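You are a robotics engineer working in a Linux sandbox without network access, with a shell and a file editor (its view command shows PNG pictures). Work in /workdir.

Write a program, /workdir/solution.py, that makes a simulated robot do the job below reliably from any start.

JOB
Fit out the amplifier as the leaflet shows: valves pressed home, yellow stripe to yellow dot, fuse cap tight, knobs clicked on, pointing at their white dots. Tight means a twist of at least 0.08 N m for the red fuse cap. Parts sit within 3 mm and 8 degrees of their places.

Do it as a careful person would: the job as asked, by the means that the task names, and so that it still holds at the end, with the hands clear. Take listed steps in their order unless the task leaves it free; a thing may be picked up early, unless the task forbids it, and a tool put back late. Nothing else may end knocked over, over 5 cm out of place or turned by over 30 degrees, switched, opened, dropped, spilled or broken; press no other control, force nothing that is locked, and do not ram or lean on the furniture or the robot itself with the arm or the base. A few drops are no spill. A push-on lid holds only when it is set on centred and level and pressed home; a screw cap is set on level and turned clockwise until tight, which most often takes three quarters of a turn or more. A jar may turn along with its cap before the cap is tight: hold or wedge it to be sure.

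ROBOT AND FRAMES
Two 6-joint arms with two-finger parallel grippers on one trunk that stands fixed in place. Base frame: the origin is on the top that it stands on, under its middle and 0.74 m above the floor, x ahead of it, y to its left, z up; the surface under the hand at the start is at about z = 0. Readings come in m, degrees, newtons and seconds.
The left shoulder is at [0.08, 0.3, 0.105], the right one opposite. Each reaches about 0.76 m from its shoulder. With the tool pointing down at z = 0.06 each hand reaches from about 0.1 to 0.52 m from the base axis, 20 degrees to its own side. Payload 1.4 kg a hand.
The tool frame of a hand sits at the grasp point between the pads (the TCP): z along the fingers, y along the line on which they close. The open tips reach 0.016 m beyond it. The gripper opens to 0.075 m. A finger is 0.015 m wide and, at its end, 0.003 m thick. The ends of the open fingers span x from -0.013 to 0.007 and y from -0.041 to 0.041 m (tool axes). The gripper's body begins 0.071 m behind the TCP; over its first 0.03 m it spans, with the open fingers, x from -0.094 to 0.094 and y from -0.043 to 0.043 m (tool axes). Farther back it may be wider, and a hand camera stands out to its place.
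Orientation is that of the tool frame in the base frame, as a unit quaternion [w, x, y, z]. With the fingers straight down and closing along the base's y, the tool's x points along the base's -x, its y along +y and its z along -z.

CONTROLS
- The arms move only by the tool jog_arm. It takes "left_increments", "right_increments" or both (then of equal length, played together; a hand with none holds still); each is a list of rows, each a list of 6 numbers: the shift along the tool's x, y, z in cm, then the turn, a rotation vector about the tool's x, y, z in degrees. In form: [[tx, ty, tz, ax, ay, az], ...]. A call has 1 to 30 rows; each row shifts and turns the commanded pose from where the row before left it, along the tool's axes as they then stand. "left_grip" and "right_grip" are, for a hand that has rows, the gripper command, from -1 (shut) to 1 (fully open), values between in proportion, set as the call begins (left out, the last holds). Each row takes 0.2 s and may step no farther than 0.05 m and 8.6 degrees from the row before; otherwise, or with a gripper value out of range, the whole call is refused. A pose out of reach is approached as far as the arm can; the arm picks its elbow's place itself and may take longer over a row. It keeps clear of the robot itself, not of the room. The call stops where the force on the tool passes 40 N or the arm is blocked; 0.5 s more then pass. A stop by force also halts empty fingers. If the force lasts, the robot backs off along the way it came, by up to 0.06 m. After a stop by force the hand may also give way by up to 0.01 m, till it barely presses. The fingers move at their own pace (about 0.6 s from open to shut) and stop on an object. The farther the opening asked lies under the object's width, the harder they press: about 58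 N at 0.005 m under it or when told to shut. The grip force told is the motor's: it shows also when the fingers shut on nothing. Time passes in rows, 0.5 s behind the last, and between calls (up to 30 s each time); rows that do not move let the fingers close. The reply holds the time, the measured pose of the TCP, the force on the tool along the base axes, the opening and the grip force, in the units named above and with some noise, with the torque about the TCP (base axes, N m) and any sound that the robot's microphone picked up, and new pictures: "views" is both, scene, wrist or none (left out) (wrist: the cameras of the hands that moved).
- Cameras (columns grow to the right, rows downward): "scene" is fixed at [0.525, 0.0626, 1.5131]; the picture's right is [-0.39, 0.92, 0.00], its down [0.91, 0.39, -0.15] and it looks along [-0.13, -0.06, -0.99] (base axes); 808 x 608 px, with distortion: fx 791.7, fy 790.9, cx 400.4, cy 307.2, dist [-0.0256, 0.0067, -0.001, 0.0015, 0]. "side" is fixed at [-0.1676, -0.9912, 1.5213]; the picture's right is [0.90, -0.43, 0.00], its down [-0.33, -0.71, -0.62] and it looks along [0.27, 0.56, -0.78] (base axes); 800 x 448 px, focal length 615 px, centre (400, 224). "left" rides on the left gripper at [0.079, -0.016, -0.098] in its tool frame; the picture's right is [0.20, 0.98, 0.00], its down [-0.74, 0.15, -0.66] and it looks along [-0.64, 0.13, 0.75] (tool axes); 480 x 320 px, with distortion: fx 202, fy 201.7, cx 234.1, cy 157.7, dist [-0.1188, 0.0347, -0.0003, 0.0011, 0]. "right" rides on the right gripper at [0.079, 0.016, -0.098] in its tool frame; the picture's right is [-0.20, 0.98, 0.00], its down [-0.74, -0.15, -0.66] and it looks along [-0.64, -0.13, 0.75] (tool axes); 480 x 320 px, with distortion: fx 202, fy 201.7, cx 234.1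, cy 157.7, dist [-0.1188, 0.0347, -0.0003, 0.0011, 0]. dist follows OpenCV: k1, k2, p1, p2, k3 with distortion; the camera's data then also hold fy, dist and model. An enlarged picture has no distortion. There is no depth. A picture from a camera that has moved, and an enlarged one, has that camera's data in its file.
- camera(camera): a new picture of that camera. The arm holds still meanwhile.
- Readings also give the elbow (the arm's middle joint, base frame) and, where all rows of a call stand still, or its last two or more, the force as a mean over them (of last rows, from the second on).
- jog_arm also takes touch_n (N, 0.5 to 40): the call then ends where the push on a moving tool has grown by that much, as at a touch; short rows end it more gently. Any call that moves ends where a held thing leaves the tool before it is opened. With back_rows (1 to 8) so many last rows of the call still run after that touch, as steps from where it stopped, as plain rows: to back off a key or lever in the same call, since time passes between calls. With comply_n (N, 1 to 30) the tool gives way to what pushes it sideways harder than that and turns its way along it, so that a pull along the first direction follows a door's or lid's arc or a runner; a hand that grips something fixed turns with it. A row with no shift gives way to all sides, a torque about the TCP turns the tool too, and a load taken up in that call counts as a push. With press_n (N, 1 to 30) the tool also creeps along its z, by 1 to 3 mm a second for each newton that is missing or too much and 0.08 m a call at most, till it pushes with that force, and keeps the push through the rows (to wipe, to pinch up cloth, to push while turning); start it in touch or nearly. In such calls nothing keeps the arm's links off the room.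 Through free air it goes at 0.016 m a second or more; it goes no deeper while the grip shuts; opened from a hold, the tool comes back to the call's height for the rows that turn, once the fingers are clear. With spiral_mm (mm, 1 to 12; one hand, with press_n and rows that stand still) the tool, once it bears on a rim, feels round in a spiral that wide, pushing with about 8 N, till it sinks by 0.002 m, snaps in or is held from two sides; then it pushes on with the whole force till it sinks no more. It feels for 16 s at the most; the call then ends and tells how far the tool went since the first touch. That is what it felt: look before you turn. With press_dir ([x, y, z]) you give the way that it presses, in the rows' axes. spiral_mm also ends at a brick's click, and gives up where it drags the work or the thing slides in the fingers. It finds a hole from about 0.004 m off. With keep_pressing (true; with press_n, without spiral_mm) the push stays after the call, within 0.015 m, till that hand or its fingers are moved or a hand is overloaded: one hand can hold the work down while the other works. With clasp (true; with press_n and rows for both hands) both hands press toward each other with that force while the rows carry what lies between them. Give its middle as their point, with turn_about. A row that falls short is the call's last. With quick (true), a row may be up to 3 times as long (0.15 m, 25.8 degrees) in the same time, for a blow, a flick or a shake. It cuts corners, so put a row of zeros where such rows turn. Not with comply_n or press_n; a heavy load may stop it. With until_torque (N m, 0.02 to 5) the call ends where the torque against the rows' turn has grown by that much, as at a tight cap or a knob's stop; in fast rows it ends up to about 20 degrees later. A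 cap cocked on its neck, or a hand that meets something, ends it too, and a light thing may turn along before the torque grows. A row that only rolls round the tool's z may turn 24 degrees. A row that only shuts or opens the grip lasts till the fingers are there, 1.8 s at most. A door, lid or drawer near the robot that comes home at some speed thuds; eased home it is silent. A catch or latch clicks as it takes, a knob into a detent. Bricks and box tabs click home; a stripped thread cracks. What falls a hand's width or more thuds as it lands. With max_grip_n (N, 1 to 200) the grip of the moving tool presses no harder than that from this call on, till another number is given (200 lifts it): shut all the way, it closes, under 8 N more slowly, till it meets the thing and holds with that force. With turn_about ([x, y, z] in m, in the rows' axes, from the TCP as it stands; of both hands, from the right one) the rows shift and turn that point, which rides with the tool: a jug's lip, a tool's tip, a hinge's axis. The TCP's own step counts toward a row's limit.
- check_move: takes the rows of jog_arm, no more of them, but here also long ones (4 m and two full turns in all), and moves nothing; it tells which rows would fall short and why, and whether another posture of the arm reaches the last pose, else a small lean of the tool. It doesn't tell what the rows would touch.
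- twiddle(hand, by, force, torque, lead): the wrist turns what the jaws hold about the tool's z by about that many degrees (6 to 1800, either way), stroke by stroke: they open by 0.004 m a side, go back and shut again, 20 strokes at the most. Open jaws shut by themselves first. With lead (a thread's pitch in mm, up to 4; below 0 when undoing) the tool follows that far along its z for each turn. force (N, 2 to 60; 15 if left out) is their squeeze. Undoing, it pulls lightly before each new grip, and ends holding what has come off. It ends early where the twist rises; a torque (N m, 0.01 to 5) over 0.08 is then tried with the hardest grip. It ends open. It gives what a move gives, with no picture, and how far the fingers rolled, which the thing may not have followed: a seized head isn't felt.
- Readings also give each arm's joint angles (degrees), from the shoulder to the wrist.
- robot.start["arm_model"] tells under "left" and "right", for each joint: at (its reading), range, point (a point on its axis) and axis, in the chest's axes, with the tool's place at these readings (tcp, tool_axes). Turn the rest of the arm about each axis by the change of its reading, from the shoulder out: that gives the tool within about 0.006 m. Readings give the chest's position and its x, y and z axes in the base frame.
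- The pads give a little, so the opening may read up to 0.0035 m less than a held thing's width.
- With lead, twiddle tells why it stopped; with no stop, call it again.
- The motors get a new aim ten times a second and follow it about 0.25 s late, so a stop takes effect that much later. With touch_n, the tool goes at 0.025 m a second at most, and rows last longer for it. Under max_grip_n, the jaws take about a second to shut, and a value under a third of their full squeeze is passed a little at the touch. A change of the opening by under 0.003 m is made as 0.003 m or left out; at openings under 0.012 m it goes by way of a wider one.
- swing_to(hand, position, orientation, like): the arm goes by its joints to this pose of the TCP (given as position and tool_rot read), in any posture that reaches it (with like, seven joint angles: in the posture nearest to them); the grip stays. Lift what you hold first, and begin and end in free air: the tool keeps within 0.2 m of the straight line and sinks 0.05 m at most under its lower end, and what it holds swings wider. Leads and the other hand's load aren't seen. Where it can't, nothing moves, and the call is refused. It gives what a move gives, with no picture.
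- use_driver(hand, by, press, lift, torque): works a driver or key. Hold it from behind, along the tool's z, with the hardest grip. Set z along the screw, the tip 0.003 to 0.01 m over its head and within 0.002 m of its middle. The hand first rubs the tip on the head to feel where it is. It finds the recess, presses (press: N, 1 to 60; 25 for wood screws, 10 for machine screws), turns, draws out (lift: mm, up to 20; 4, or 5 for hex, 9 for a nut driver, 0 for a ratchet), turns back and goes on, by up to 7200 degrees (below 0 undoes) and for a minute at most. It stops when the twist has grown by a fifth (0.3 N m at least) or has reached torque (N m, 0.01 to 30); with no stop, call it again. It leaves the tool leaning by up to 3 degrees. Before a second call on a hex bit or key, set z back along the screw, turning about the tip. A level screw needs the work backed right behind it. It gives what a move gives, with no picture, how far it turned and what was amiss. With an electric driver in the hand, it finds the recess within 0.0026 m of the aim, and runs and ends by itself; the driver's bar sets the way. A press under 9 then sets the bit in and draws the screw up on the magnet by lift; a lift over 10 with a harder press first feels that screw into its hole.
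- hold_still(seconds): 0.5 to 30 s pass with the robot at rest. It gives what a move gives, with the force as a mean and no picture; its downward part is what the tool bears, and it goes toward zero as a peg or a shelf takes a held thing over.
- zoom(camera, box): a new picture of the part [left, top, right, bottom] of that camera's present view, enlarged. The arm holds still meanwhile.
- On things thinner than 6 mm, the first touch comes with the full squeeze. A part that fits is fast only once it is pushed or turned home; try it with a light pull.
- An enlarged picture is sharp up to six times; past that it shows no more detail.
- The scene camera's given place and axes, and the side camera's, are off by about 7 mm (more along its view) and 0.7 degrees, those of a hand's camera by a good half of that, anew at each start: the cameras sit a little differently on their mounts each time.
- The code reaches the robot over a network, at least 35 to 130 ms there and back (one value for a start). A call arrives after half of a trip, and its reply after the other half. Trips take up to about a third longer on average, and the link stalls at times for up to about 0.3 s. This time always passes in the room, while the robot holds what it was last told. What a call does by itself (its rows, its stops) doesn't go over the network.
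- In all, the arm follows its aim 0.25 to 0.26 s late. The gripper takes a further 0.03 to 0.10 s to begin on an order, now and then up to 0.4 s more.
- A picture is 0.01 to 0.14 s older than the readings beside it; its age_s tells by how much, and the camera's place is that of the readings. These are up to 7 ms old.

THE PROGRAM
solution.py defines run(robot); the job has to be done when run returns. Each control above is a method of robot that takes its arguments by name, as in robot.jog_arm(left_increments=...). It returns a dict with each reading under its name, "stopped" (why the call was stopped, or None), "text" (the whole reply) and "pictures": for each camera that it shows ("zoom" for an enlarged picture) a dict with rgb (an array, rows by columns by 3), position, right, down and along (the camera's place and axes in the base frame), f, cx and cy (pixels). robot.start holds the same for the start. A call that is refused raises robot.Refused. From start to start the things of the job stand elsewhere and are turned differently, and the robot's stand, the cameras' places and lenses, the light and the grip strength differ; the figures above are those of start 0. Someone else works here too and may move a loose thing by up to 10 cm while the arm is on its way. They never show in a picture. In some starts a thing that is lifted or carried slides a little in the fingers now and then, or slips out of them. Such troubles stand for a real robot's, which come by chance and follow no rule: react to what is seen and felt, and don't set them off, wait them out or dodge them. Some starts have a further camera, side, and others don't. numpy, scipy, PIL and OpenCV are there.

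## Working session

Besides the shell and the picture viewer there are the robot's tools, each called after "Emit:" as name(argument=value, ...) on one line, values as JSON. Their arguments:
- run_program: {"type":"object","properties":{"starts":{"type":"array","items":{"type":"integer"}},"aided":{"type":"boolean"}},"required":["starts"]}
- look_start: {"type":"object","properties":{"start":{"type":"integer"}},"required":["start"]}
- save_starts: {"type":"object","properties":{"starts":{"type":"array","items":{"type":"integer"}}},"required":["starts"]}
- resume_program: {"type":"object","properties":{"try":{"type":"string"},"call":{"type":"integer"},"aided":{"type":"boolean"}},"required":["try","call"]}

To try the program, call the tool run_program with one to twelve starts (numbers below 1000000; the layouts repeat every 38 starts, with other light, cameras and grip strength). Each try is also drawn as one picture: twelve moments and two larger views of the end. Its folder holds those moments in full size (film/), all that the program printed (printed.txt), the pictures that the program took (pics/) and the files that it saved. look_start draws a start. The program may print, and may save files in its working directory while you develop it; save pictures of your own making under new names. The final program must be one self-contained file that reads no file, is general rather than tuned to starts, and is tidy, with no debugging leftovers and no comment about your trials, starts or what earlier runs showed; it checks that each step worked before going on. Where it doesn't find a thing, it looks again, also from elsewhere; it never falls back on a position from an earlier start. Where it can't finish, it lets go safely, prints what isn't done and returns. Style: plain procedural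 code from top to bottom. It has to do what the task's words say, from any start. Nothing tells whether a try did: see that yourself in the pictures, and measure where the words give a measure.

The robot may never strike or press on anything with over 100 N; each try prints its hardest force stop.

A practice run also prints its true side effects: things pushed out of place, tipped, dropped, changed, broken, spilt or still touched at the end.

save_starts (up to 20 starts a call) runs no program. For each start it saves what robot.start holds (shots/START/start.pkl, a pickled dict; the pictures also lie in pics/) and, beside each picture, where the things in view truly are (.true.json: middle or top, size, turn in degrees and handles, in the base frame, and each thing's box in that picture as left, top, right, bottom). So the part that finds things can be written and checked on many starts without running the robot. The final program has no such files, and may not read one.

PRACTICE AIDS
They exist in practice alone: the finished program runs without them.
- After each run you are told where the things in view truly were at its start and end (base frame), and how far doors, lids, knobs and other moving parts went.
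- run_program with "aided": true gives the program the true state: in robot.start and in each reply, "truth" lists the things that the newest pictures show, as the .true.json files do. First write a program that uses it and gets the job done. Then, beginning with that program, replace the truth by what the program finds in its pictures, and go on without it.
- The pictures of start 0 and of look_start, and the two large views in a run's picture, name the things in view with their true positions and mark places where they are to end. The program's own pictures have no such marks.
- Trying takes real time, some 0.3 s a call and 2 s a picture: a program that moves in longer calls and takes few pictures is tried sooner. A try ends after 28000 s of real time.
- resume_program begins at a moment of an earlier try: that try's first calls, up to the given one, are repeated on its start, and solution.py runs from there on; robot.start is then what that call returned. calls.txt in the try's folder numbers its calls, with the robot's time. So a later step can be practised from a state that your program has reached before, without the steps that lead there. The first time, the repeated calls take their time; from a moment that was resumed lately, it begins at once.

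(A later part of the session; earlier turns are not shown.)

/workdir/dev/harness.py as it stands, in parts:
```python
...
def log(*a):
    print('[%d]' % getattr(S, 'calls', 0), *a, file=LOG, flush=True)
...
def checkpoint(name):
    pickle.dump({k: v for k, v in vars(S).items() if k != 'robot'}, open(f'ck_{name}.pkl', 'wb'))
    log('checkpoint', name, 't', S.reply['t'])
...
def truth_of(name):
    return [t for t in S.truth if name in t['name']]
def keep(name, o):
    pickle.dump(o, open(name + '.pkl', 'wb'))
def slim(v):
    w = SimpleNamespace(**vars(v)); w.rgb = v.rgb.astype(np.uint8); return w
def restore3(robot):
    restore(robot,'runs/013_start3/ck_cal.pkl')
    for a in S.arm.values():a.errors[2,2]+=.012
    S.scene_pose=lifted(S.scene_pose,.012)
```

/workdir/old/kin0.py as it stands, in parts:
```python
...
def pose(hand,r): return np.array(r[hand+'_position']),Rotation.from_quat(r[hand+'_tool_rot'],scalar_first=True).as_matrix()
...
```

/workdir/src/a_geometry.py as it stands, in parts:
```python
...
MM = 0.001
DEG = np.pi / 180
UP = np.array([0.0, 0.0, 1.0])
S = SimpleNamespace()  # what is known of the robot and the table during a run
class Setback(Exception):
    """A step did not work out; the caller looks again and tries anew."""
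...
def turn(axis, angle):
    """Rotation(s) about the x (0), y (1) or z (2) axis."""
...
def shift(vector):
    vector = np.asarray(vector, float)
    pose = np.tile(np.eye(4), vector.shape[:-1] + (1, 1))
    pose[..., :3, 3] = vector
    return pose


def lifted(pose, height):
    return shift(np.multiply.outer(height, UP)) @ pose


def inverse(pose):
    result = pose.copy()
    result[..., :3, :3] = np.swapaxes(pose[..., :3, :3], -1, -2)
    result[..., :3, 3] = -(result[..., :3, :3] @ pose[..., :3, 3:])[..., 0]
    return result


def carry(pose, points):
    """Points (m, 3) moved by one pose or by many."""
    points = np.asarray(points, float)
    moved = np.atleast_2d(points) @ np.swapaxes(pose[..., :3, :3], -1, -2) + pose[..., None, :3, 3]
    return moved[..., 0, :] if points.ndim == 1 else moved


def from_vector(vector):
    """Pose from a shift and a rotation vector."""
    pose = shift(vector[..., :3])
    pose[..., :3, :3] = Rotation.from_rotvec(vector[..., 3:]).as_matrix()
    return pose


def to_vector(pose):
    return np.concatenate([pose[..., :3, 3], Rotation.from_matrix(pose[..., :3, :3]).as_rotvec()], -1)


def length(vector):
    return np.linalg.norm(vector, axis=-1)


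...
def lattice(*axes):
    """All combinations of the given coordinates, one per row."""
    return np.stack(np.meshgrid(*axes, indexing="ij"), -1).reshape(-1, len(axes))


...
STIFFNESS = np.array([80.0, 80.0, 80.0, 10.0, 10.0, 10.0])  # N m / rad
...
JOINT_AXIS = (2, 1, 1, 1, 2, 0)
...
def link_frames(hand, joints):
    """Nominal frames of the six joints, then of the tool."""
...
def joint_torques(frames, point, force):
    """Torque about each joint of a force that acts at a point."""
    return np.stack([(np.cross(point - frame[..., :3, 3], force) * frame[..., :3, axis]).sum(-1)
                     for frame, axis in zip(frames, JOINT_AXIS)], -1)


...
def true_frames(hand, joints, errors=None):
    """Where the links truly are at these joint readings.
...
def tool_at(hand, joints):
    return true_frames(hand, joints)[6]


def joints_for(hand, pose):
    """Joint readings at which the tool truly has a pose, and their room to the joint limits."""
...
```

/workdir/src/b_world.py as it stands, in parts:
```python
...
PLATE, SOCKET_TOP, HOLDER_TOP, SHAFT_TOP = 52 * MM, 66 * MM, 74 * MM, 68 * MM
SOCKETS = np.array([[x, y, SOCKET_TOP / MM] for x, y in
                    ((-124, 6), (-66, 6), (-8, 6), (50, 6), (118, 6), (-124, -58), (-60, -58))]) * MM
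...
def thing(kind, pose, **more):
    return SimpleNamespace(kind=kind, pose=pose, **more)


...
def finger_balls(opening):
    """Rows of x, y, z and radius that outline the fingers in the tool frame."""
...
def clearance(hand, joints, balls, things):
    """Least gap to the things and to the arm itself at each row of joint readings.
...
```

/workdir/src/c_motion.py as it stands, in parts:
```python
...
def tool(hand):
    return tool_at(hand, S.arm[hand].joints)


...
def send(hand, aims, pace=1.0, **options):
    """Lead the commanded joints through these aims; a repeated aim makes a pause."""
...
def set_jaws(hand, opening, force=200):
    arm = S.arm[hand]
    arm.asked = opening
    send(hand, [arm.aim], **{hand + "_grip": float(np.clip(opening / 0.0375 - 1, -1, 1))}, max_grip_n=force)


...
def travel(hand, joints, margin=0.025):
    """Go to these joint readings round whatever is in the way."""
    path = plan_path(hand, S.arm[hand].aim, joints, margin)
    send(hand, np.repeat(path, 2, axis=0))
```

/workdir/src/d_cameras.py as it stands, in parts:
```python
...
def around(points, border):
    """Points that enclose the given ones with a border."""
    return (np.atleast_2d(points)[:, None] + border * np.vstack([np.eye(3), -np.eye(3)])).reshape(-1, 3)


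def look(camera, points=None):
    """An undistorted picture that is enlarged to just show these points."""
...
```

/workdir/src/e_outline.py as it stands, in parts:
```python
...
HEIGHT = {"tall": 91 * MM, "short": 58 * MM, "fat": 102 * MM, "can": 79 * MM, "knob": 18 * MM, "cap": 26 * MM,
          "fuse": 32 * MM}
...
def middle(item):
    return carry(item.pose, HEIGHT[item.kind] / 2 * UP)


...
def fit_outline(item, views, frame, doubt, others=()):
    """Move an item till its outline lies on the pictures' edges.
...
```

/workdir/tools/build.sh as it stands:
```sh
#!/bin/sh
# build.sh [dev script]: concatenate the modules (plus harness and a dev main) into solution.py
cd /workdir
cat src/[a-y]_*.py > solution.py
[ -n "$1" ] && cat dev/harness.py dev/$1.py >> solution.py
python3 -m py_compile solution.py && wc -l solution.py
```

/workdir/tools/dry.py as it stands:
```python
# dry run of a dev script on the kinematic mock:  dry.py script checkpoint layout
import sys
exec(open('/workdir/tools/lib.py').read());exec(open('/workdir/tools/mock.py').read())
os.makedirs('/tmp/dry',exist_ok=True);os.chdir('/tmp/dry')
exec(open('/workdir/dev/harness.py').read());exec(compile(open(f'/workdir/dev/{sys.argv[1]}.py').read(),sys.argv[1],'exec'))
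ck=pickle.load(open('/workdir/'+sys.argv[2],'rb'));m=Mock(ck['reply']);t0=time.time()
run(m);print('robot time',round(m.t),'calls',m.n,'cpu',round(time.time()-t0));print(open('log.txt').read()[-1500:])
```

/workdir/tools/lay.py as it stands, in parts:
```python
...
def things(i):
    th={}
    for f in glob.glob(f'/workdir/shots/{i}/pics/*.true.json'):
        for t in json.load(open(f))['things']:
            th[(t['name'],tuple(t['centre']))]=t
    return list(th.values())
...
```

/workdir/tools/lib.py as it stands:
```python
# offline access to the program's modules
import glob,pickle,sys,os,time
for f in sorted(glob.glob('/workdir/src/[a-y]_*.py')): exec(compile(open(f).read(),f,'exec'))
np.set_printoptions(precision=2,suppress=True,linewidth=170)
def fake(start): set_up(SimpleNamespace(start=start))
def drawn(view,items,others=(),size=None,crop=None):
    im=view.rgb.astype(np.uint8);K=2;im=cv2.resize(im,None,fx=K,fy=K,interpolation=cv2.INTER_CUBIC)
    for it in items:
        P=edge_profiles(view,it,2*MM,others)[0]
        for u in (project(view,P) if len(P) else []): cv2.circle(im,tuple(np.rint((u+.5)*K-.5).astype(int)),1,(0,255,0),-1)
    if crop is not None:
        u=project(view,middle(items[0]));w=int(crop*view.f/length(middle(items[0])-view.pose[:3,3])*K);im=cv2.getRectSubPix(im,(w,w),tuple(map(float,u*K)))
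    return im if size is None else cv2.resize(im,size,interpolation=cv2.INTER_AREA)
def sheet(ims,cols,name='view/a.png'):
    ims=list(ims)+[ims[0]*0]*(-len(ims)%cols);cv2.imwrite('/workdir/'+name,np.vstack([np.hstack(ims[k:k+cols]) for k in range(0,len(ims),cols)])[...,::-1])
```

Emit:
resume_program(try="runs/013_start3", call=112)

```text
start 3: the program ran to its end; ended at 248 s after 92 calls; force stops 0; side effects: none; picture: runs/015_start3/film.png
truly, at the start (base frame, m): amplifier chassis middle [0.29, 0.023, 0.052], turned 6.0 degrees; screening can middle [0.351, -0.24, 0.04], turned -87.0 degrees; screening can middle [0.175, -0.302, 0.04], turned 28.0 degrees; cartridge fuse middle [0.421, -0.327, 0.02], turned -99.0 degrees; tall valve middle [0.212, 0.362, 0.015], turned -125.0 degrees; tall valve middle [0.347, 0.204, 0.057], turned -92.0 degrees; tall valve middle [0.349, 0.367, 0.015], turned -73.0 degrees; tall valve middle [0.493, 0.374, 0.015], turned -76.0 degrees; fat valve middle [0.588, 0.23, 0.023], turned -3.0 degrees; short valve middle [0.278, 0.207, 0.041], turned -92.0 degrees; short valve middle [0.393, -0.159, 0.016], turned -180.0 degrees; red fuse cap middle [0.357, -0.323, 0.013], turned -102.0 degrees; cream knob middle [0.294, -0.247, 0.009], turned -74.0 degrees; cream knob middle [0.168, -0.187, 0.009], turned 169.0 degrees; cream knob middle [0.229, -0.236, 0.009], turned -81.0 degrees; small valve block middle [0.426, -0.295, 0.009], turned -99.0 degrees
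truly, at the end (base frame, m): amplifier chassis middle [0.29, 0.023, 0.052], turned 6.0 degrees; screening can middle [0.351, -0.24, 0.04], turned -87.0 degrees; screening can middle [0.175, -0.302, 0.04], turned 28.0 degrees; cartridge fuse middle [0.421, -0.327, 0.02], turned -99.0 degrees; tall valve middle [0.212, 0.362, 0.015], turned -125.0 degrees; tall valve middle [0.347, 0.204, 0.057], turned -92.0 degrees; tall valve middle [0.349, 0.367, 0.015], turned -73.0 degrees; tall valve middle [0.493, 0.374, 0.015], turned -76.0 degrees; fat valve middle [0.588, 0.23, 0.023], turned -3.0 degrees; short valve middle [0.278, 0.207, 0.041], turned -92.0 degrees; short valve middle [0.393, -0.159, 0.016], turned -180.0 degrees; red fuse cap middle [0.357, -0.323, 0.013], turned -102.0 degrees; cream knob middle [0.294, -0.247, 0.009], turned -74.0 degrees; cream knob middle [0.168, -0.187, 0.009], turned 169.0 degrees; cream knob middle [0.229, -0.236, 0.009], turned -81.0 degrees; large valve block middle [0.349, 0.237, 0.009], turned -92.0 degrees
```

```bash
cd /workdir && cat > /tmp/v.py <<'EOF'
exec(open('/workdir/tools/lib.py').read())
D=pickle.load(open('runs/015_start3/track.pkl','rb'))
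for tag,q,aim,j,F,T in D[:46]+D[46:56]:
    e=link_frames('left',j)[6][:3,3]-link_frames('left',q)[6][:3,3]
    print('%-6s'%tag,' '.join('%5.2f'%x for x in (j-aim)/DEG),'|',' '.join('%4.1f'%x for x in e*1000))
EOF
python3 /tmp/v.py
```

```text
arrive  0.38  0.07  0.57 -0.58 -0.17  0.15 |  1.9  1.1 -2.8
wait    0.38  0.07  0.57 -0.58 -0.17  0.15 |  1.9  1.1 -2.8
full    0.27  0.21  0.29 -0.67 -0.03  0.38 |  1.0 -1.0  0.6
full    0.14  0.24  0.02 -0.45  0.15 -0.14 | -0.4 -0.5  1.1
full    0.06  0.24  0.37 -0.51  0.08 -0.06 | -1.1  0.2 -1.7
full    0.04  0.25  0.15 -0.30  0.14 -0.01 | -0.0  0.2  1.0
full   -0.02  0.28 -0.05 -0.15  0.22  0.01 | -0.0 -0.1  0.7
full   -0.07  0.32 -0.25 -0.01  0.29  0.02 | -0.0 -0.1  0.7
full   -0.14  0.33 -0.39  0.11  0.37  0.03 | -0.1 -0.1  0.6
full    0.03  0.40 -0.36  0.32  0.01  0.09 | -0.6  0.7 -0.6
plain   0.01 -0.08  0.20 -0.13  0.03 -0.24 | -0.1  0.1 -0.4
plain   0.05  0.43 -0.06 -0.16 -0.17 -0.16 |  0.8 -1.2 -2.2
plain   0.07  0.35  0.08 -0.36 -0.28 -0.13 |  0.9 -1.5 -2.3
plain  -0.14  0.07  0.48 -0.69  0.19  0.04 |  0.9 -1.2 -2.4
plain  -0.12  0.47  0.21 -0.36 -0.29  0.21 |  0.1 -2.0 -3.6
plain  -0.05  0.48  0.24 -0.56 -0.17  0.19 |  1.2 -2.0 -3.7
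dither  0.00  0.41 -0.36  0.16  0.02 -0.18 |  0.7 -0.7 -0.8
dither  0.01  0.06  0.13 -0.18  0.03 -0.03 |  0.4 -0.2 -0.9
dither  0.04  0.36 -0.38  0.28  0.05 -0.03 |  0.6 -0.1 -0.5
dither -0.11 -0.01  0.39 -0.35  0.11 -0.02 | -0.0 -0.5 -1.6
dither -0.13  0.01  0.22 -0.05 -0.01  0.19 | -0.8 -0.2 -1.1
dither -0.12  0.07  0.09  0.02  0.02 -0.04 | -0.7 -0.4 -0.9
down   -0.24 -0.40  0.27 -0.17  0.35  0.03 | -0.8  0.1  1.1
down   -0.30 -0.14 -0.25  0.14  0.47 -0.02 | -0.3 -0.5  1.9
down   -0.24  0.04 -0.44  0.25  0.41  0.03 |  0.1 -0.5  1.7
down   -0.35  0.16 -0.14  0.19  0.44 -0.21 | -0.9 -0.7 -0.5
down   -0.28  0.16  0.01  0.05  0.42 -0.15 | -0.6 -0.5 -1.1
down   -0.22  0.16  0.10 -0.04  0.40 -0.10 | -0.3 -0.2 -1.5
down   -0.24  0.35 -0.11  0.25  0.43 -0.15 | -0.6 -0.1 -1.8
down   -0.10  0.29 -0.06  0.16  0.44 -0.11 |  0.3  0.5 -1.6
down   -0.13  0.40 -0.22  0.21  0.45 -0.14 |  0.5  0.1 -1.5
down   -0.20  0.52 -0.09  0.05  0.43 -0.21 |  0.3 -0.5 -2.8
down   -0.12  0.44 -0.05  0.10  0.40 -0.14 |  0.3  0.1 -2.5
down   -0.05  0.35 -0.03  0.01  0.34 -0.19 |  0.6  0.2 -2.0
creep  -0.11 -0.02  0.50 -0.45  0.23 -0.25 | -0.1 -0.1 -2.1
creep  -0.08 -0.13  0.62 -0.61  0.15 -0.22 | -0.1 -0.3 -1.9
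creep  -0.17 -0.11  0.45 -0.34  0.12 -0.33 | -0.9 -0.5 -1.4
creep  -0.08 -0.11  0.36 -0.40  0.03 -0.24 | -0.3 -0.6 -0.9
creep  -0.13  0.04  0.10 -0.17 -0.01 -0.31 | -0.5 -1.1 -0.6
creep  -0.27  0.01 -0.00 -0.15  0.31 -0.27 | -0.2 -1.2  0.0
creep  -0.20 -0.17  0.38 -0.54  0.11 -0.22 | -0.2 -1.3 -0.5
creep  -0.08 -0.09  0.25 -0.45 -0.08 -0.11 |  0.1 -1.2 -0.5
creep   0.02 -0.15  0.30 -0.56 -0.17 -0.04 |  0.6 -1.0 -0.3
creep   0.07 -0.28  0.51 -0.65 -0.19  0.02 |  0.4 -0.5 -0.5
creep  -0.26 -0.16  0.22 -0.45  0.25 -0.13 |  0.0 -1.4  0.1
creep  -0.11  0.07  0.29 -0.22  0.01 -0.14 | -0.7 -0.5 -1.7
arrive -0.25  0.66 -0.26  0.14  0.12 -0.34 |  0.2 -2.2 -3.9
wait   -0.25  0.64 -0.26  0.16  0.13 -0.35 |  0.1 -2.2 -3.8
full   -0.28  0.36  0.02 -0.12  0.22 -0.16 | -0.3  0.4  1.1
full   -0.12  0.21  0.32 -0.42  0.23  0.07 |  0.4  1.5  0.0
full   -0.16  0.11  0.46 -0.56  0.31  0.12 | -0.2 -0.0  0.3
full   -0.05 -0.03  0.24 -0.35  0.11  0.01 |  0.2  0.3  1.9
full   -0.02 -0.11  0.12 -0.20 -0.01  0.12 | -0.0 -0.0  1.0
full    0.08 -0.02 -0.13  0.08 -0.22  0.17 |  0.4  0.1  0.2
full    0.14  0.07 -0.23  0.02 -0.18 -0.06 |  0.7  0.3  0.1
full    0.14  0.25 -0.43  0.10 -0.10 -0.24 |  0.6 -0.1 -0.3
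```

```bash
cd /workdir
cat >> src/c_motion.py <<'EOF'


def between(start, end, step=0.012):
    """Poses along a straight line from just after `start` to `end`."""
    change = to_vector(inverse(start) @ end)
    count = int(max(length(change[:3]) / step, length(change[3:]) / (4 * DEG))) + 2
    return start @ from_vector(np.linspace(0, 1, count)[1:, None] * change)


def glide(hand, pose, pace=0.3):
    """Move the tool along a straight line."""
    arm = S.arm[hand]
    joints, room = joints_for(hand, between(tool(hand), pose))
    if room.min() < -0.5 * DEG:
        raise Setback(f"a pose is out of the {hand} arm's reach")
    send(hand, joints + np.clip(arm.aim - arm.joints, -0.5 * DEG, 0.5 * DEG), pace)


def steer(hand, pose, point=(0.0, 0.0, 0.0), tolerance=0.7 * MM):
    """Correct the tool's pose till a point on it is in place, the height counting less."""
    arm, wanted = S.arm[hand], joints_for(hand, pose)[0]
    for _ in range(6):
        if length((carry(tool(hand), point) - carry(pose, point)) * [1, 1, 0.5]) < tolerance:
            break
        send(hand, [arm.aim + 0.8 * (wanted - arm.joints)])


def bearing(hand, pose, point, force, twist=0.0):
    """The joint aim with which the tool, held up at this pose, presses down at a point and twists about the vertical."""
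    joints = joints_for(hand, pose)[0]
    frames = true_frames(hand, joints)
    upward = np.array([frame[2, axis] for frame, axis in zip(frames, JOINT_AXIS)])
    return joints + (joint_torques(frames, carry(pose, point), -force * UP) + twist * upward) / STIFFNESS
EOF
cat >> dev/harness.py <<'EOF'
def grip_pose(azimuth, tilt, height, depth=0.0):
    return turn(2, azimuth) @ shift(np.multiply.outer(height, UP)) @ turn(1, np.pi + tilt) @ shift(np.multiply.outer(-depth, UP))
KNOWN=None
def show(tag,h,goal=None,name=None):
    global KNOWN
    A=S.arm[h];r=S.reply;s=''
    if goal is not None:
        v=to_vector(inverse(goal)@tool(h)@A.hold);s='off %s rot %s'%(np.round(v[:3]*1000,1),np.round(v[3:]/DEG,1))
    extra={k:v for k,v in r.items() if not k.startswith(('left','right','chest')) and k not in('text','t','truth','pictures','stopped')}
    log(tag,s,'F',r[h+'_force'],'T',r[h+'_torque'],'w %.1f g %.0f'%(r[h+'_grip_width']*1000,r[h+'_grasp_force']),extra or '')
def truth_near(h,name,p):
    look(h)
    t=min(truth_of(name),key=lambda t:length(np.array(t['centre'])-p),default=None)
    log('  truth',t and (t['centre'],t['yaw'],t['tilt'],t['foot_top_z']))
def best_grip(h,poses,tilts,height,depth=0.,hover=.03):
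    a,f=lattice(np.arange(0,360,10)*DEG,np.array(tilts)*DEG).T;G=grip_pose(a,f,height+0*a,depth+0*a)
    room=np.min([np.minimum(joints_for(h,lifted(P,z)@G)[1],(75*DEG-abs(joints_for(h,lifted(P,z)@G)[0][:,4]))) for P in poses for z in(0,hover)],0)
    c=np.min([clearance(h,joints_for(h,P@G)[0],finger_balls(.045),S.things) for P in poses],0)
    k=(np.minimum(room,10*DEG)-.05*abs(f)-10*(c<.003)).argmax();log('grip',round(a[k]/DEG),round(f[k]/DEG),'room',round(room[k]/DEG,1),'clear',round(c[k]*1000));return G[k]
def fetch(h,item,G,opening,force,up=.04):
    A=S.arm[h];T=item.pose@G;set_jaws(h,opening)
    S.things.append(item);travel(h,joints_for(h,T@shift([0,0,-.05]))[0] if joints_for(h,T@shift([0,0,-.05]))[1]>0 else joints_for(h,lifted(T,.03))[0],.01)
    v=look(h,around(carry(item.pose,np.array([[0,0,0],[0,0,HEIGHT[item.kind]]])),.025))
    p,s=fit_outline(item,[v],shift(middle(item)),[.002,.002,.0005,.5*DEG,.5*DEG,1e-4]);log('refit',(p[:3,3]-item.pose[:3,3])*1000,round(s,2));item.pose=p;T=p@G
    glide(h,T@shift([0,0,-.012]));steer(h,T@shift([0,0,-.012]));glide(h,T);steer(h,T)
    set_jaws(h,0,force);send(h,[A.aim]*3);A.held=item;A.hold=inverse(tool(h))@item.pose;show('gripped',h)
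    glide(h,lifted(tool(h),up));show('lifted',h)
def in_hand(h,tag='hand'):
    A=S.arm[h];it=A.held;it.pose=tool(h)@A.hold
    v=look(h,around(carry(it.pose,np.array([[0,0,0],[0,0,HEIGHT[it.kind]]])),.022));T=tool_at(h,v.joints);it.pose=T@A.hold
    p,s=fit_outline(it,[v],T,[.0015,.0007,.0015,1*DEG,3*DEG,1*DEG]);new=inverse(T)@p
    log(tag,'base moved',(new[:3,3]-A.hold[:3,3])*1000,'turn',to_vector(new@inverse(A.hold))[3:]/DEG,round(s,2));A.hold=new;it.pose=p
    keep('hand%d'%S.calls,(slim(v),it.kind,p))
EOF
cat > dev/ins1.py <<'EOF'
def run(robot):
    restore3(robot);h='left';A=S.arm[h];C=S.chassis.pose
    S.things+=[thing('short',shift([.2789,.205,.018])),thing('large block',shift([.349,.237,0])@turn(2,-2*DEG)@turn(2,np.pi/2))]
    v=thing('tall',shift([.3494,.2019,.018])@turn(2,178*DEG));goal=C@shift(SOCKETS[3])@turn(2,-np.pi/2)
    G=best_grip(h,[v.pose,goal],[0,10,-10,20,-20,30,-30],.069)
    fetch(h,v,G,.05,25);in_hand(h)
    travel(h,joints_for(h,lifted(goal,.025)@inverse(A.hold))[0],.01);in_hand(h);truth_near(h,'tall',goal[:3,3])
    checkpoint('over')
    def attempt(dx,dy,spin,forces):
        g=goal@shift([dx*MM,dy*MM,0])@turn(2,spin*DEG);tip=carry(A.hold,[0,0,-.013]);at=lambda z:lifted(g,z*MM)@inverse(A.hold)
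        log('--- try',dx,dy,spin)
        glide(h,at(17));steer(h,at(17),tip);show('hover',h,goal);bias=A.aim-joints_for(h,at(17))[0]
        for F in forces:
            z=(tool(h)@A.hold)[2,3]/MM-SOCKET_TOP/MM
            send(h,[bearing(h,at(max(z-(6 if F==0 else 1),0)),tip,F)+bias]*2,.1);show('F=%g'%F,h,goal)
    def out():
        send(h,[A.joints]);glide(h,lifted(tool(h),.066+.02-(tool(h)@A.hold)[2,3]),.1);show('out',h,goal)
    for a in((0,0,0),(0,0,6),(0,0,12),(0,0,20),(2,0,0),(0,3,0),(-4,0,0)):
        attempt(*a,(0,2,4));out()
    in_hand(h)
    attempt(0,0,0,(0,2,4,6,9,12,15,18,22,26,30));truth_near(h,'tall',goal[:3,3])
    send(h,[A.joints]*2);show('eased',h,goal);set_jaws(h,.042);glide(h,tool(h)@shift([0,0,-.03]));truth_near(h,'tall',goal[:3,3])
EOF
sed -i 's/^run(m);/S0=fit_outline;fit_outline=lambda it,*a:(it.pose,1.)\nrun(m);/' tools/dry.py
python3 tools/dry.py ins1 runs/013_start3/ck_cal.pkl | head -c 300; grep grip /tmp/dry/log.txt | head -1; tools/build.sh ins1
```

```text
robot time 99 calls 65 cpu 0
F [0, 0, 0] T [0, 0, 0] w 0.0 g 0 
[166] out off [-12.3  -6.2  20. ] rot [-1.7  1.9  0. ] F [0, 0, 0] T [0, 0, 0] w 0.0 g 0 
[167] hand base moved [0. 0. 0.] turn [-0.  0. -0.] 1.0
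[167] --- try 0 0 0
[168] hover off [-0.  -0.1 17. ] rot [-0.  0. -0.] F [0, 0, 0] T [0, 0[112] grip 70 -20 room 11.9 clear 24
1069 solution.py
```

```bash
cd /workdir; ls; ls src dev tools runs; wc -l src/* dev/*
```

```text
__pycache__
data
dev
old
pics
runs
shots
solution.py
src
start0
tools
view
dev:
cal.py
close.py
harness.py
ins1.py
track.py

runs:
003_start1
004_start0
005_start0
005_start38
006_start0
007_start0
008_start0
009_start0
009_start10
010_start1
010_start10
010_start11
010_start12
010_start2
010_start3
010_start4
010_start5
010_start6
010_start7
010_start8
010_start9
011_start0
011_start3
012_start0
012_start3
013_start0
013_start3
014_start3
015_start3

src:
a_geometry.py
b_world.py
c_motion.py
d_cameras.py
e_outline.py
y_setup.py

tools:
ba1.py
build.sh
cal1.py
cal2.py
cal3.py
crops.py
dims.py
dry.py
k0.py
lay.py
leaf.py
leaf2.py
lib.py
mock.py
summ.py
t_chassis.py
t_dims.py
v1.py
v2.py
v3.py
  196 src/a_geometry.py
  150 src/b_world.py
  172 src/c_motion.py
  269 src/d_cameras.py
  163 src/e_outline.py
   30 src/y_setup.py
   13 dev/cal.py
   20 dev/close.py
   67 dev/harness.py
   22 dev/ins1.py
   18 dev/track.py
 1120 total
```

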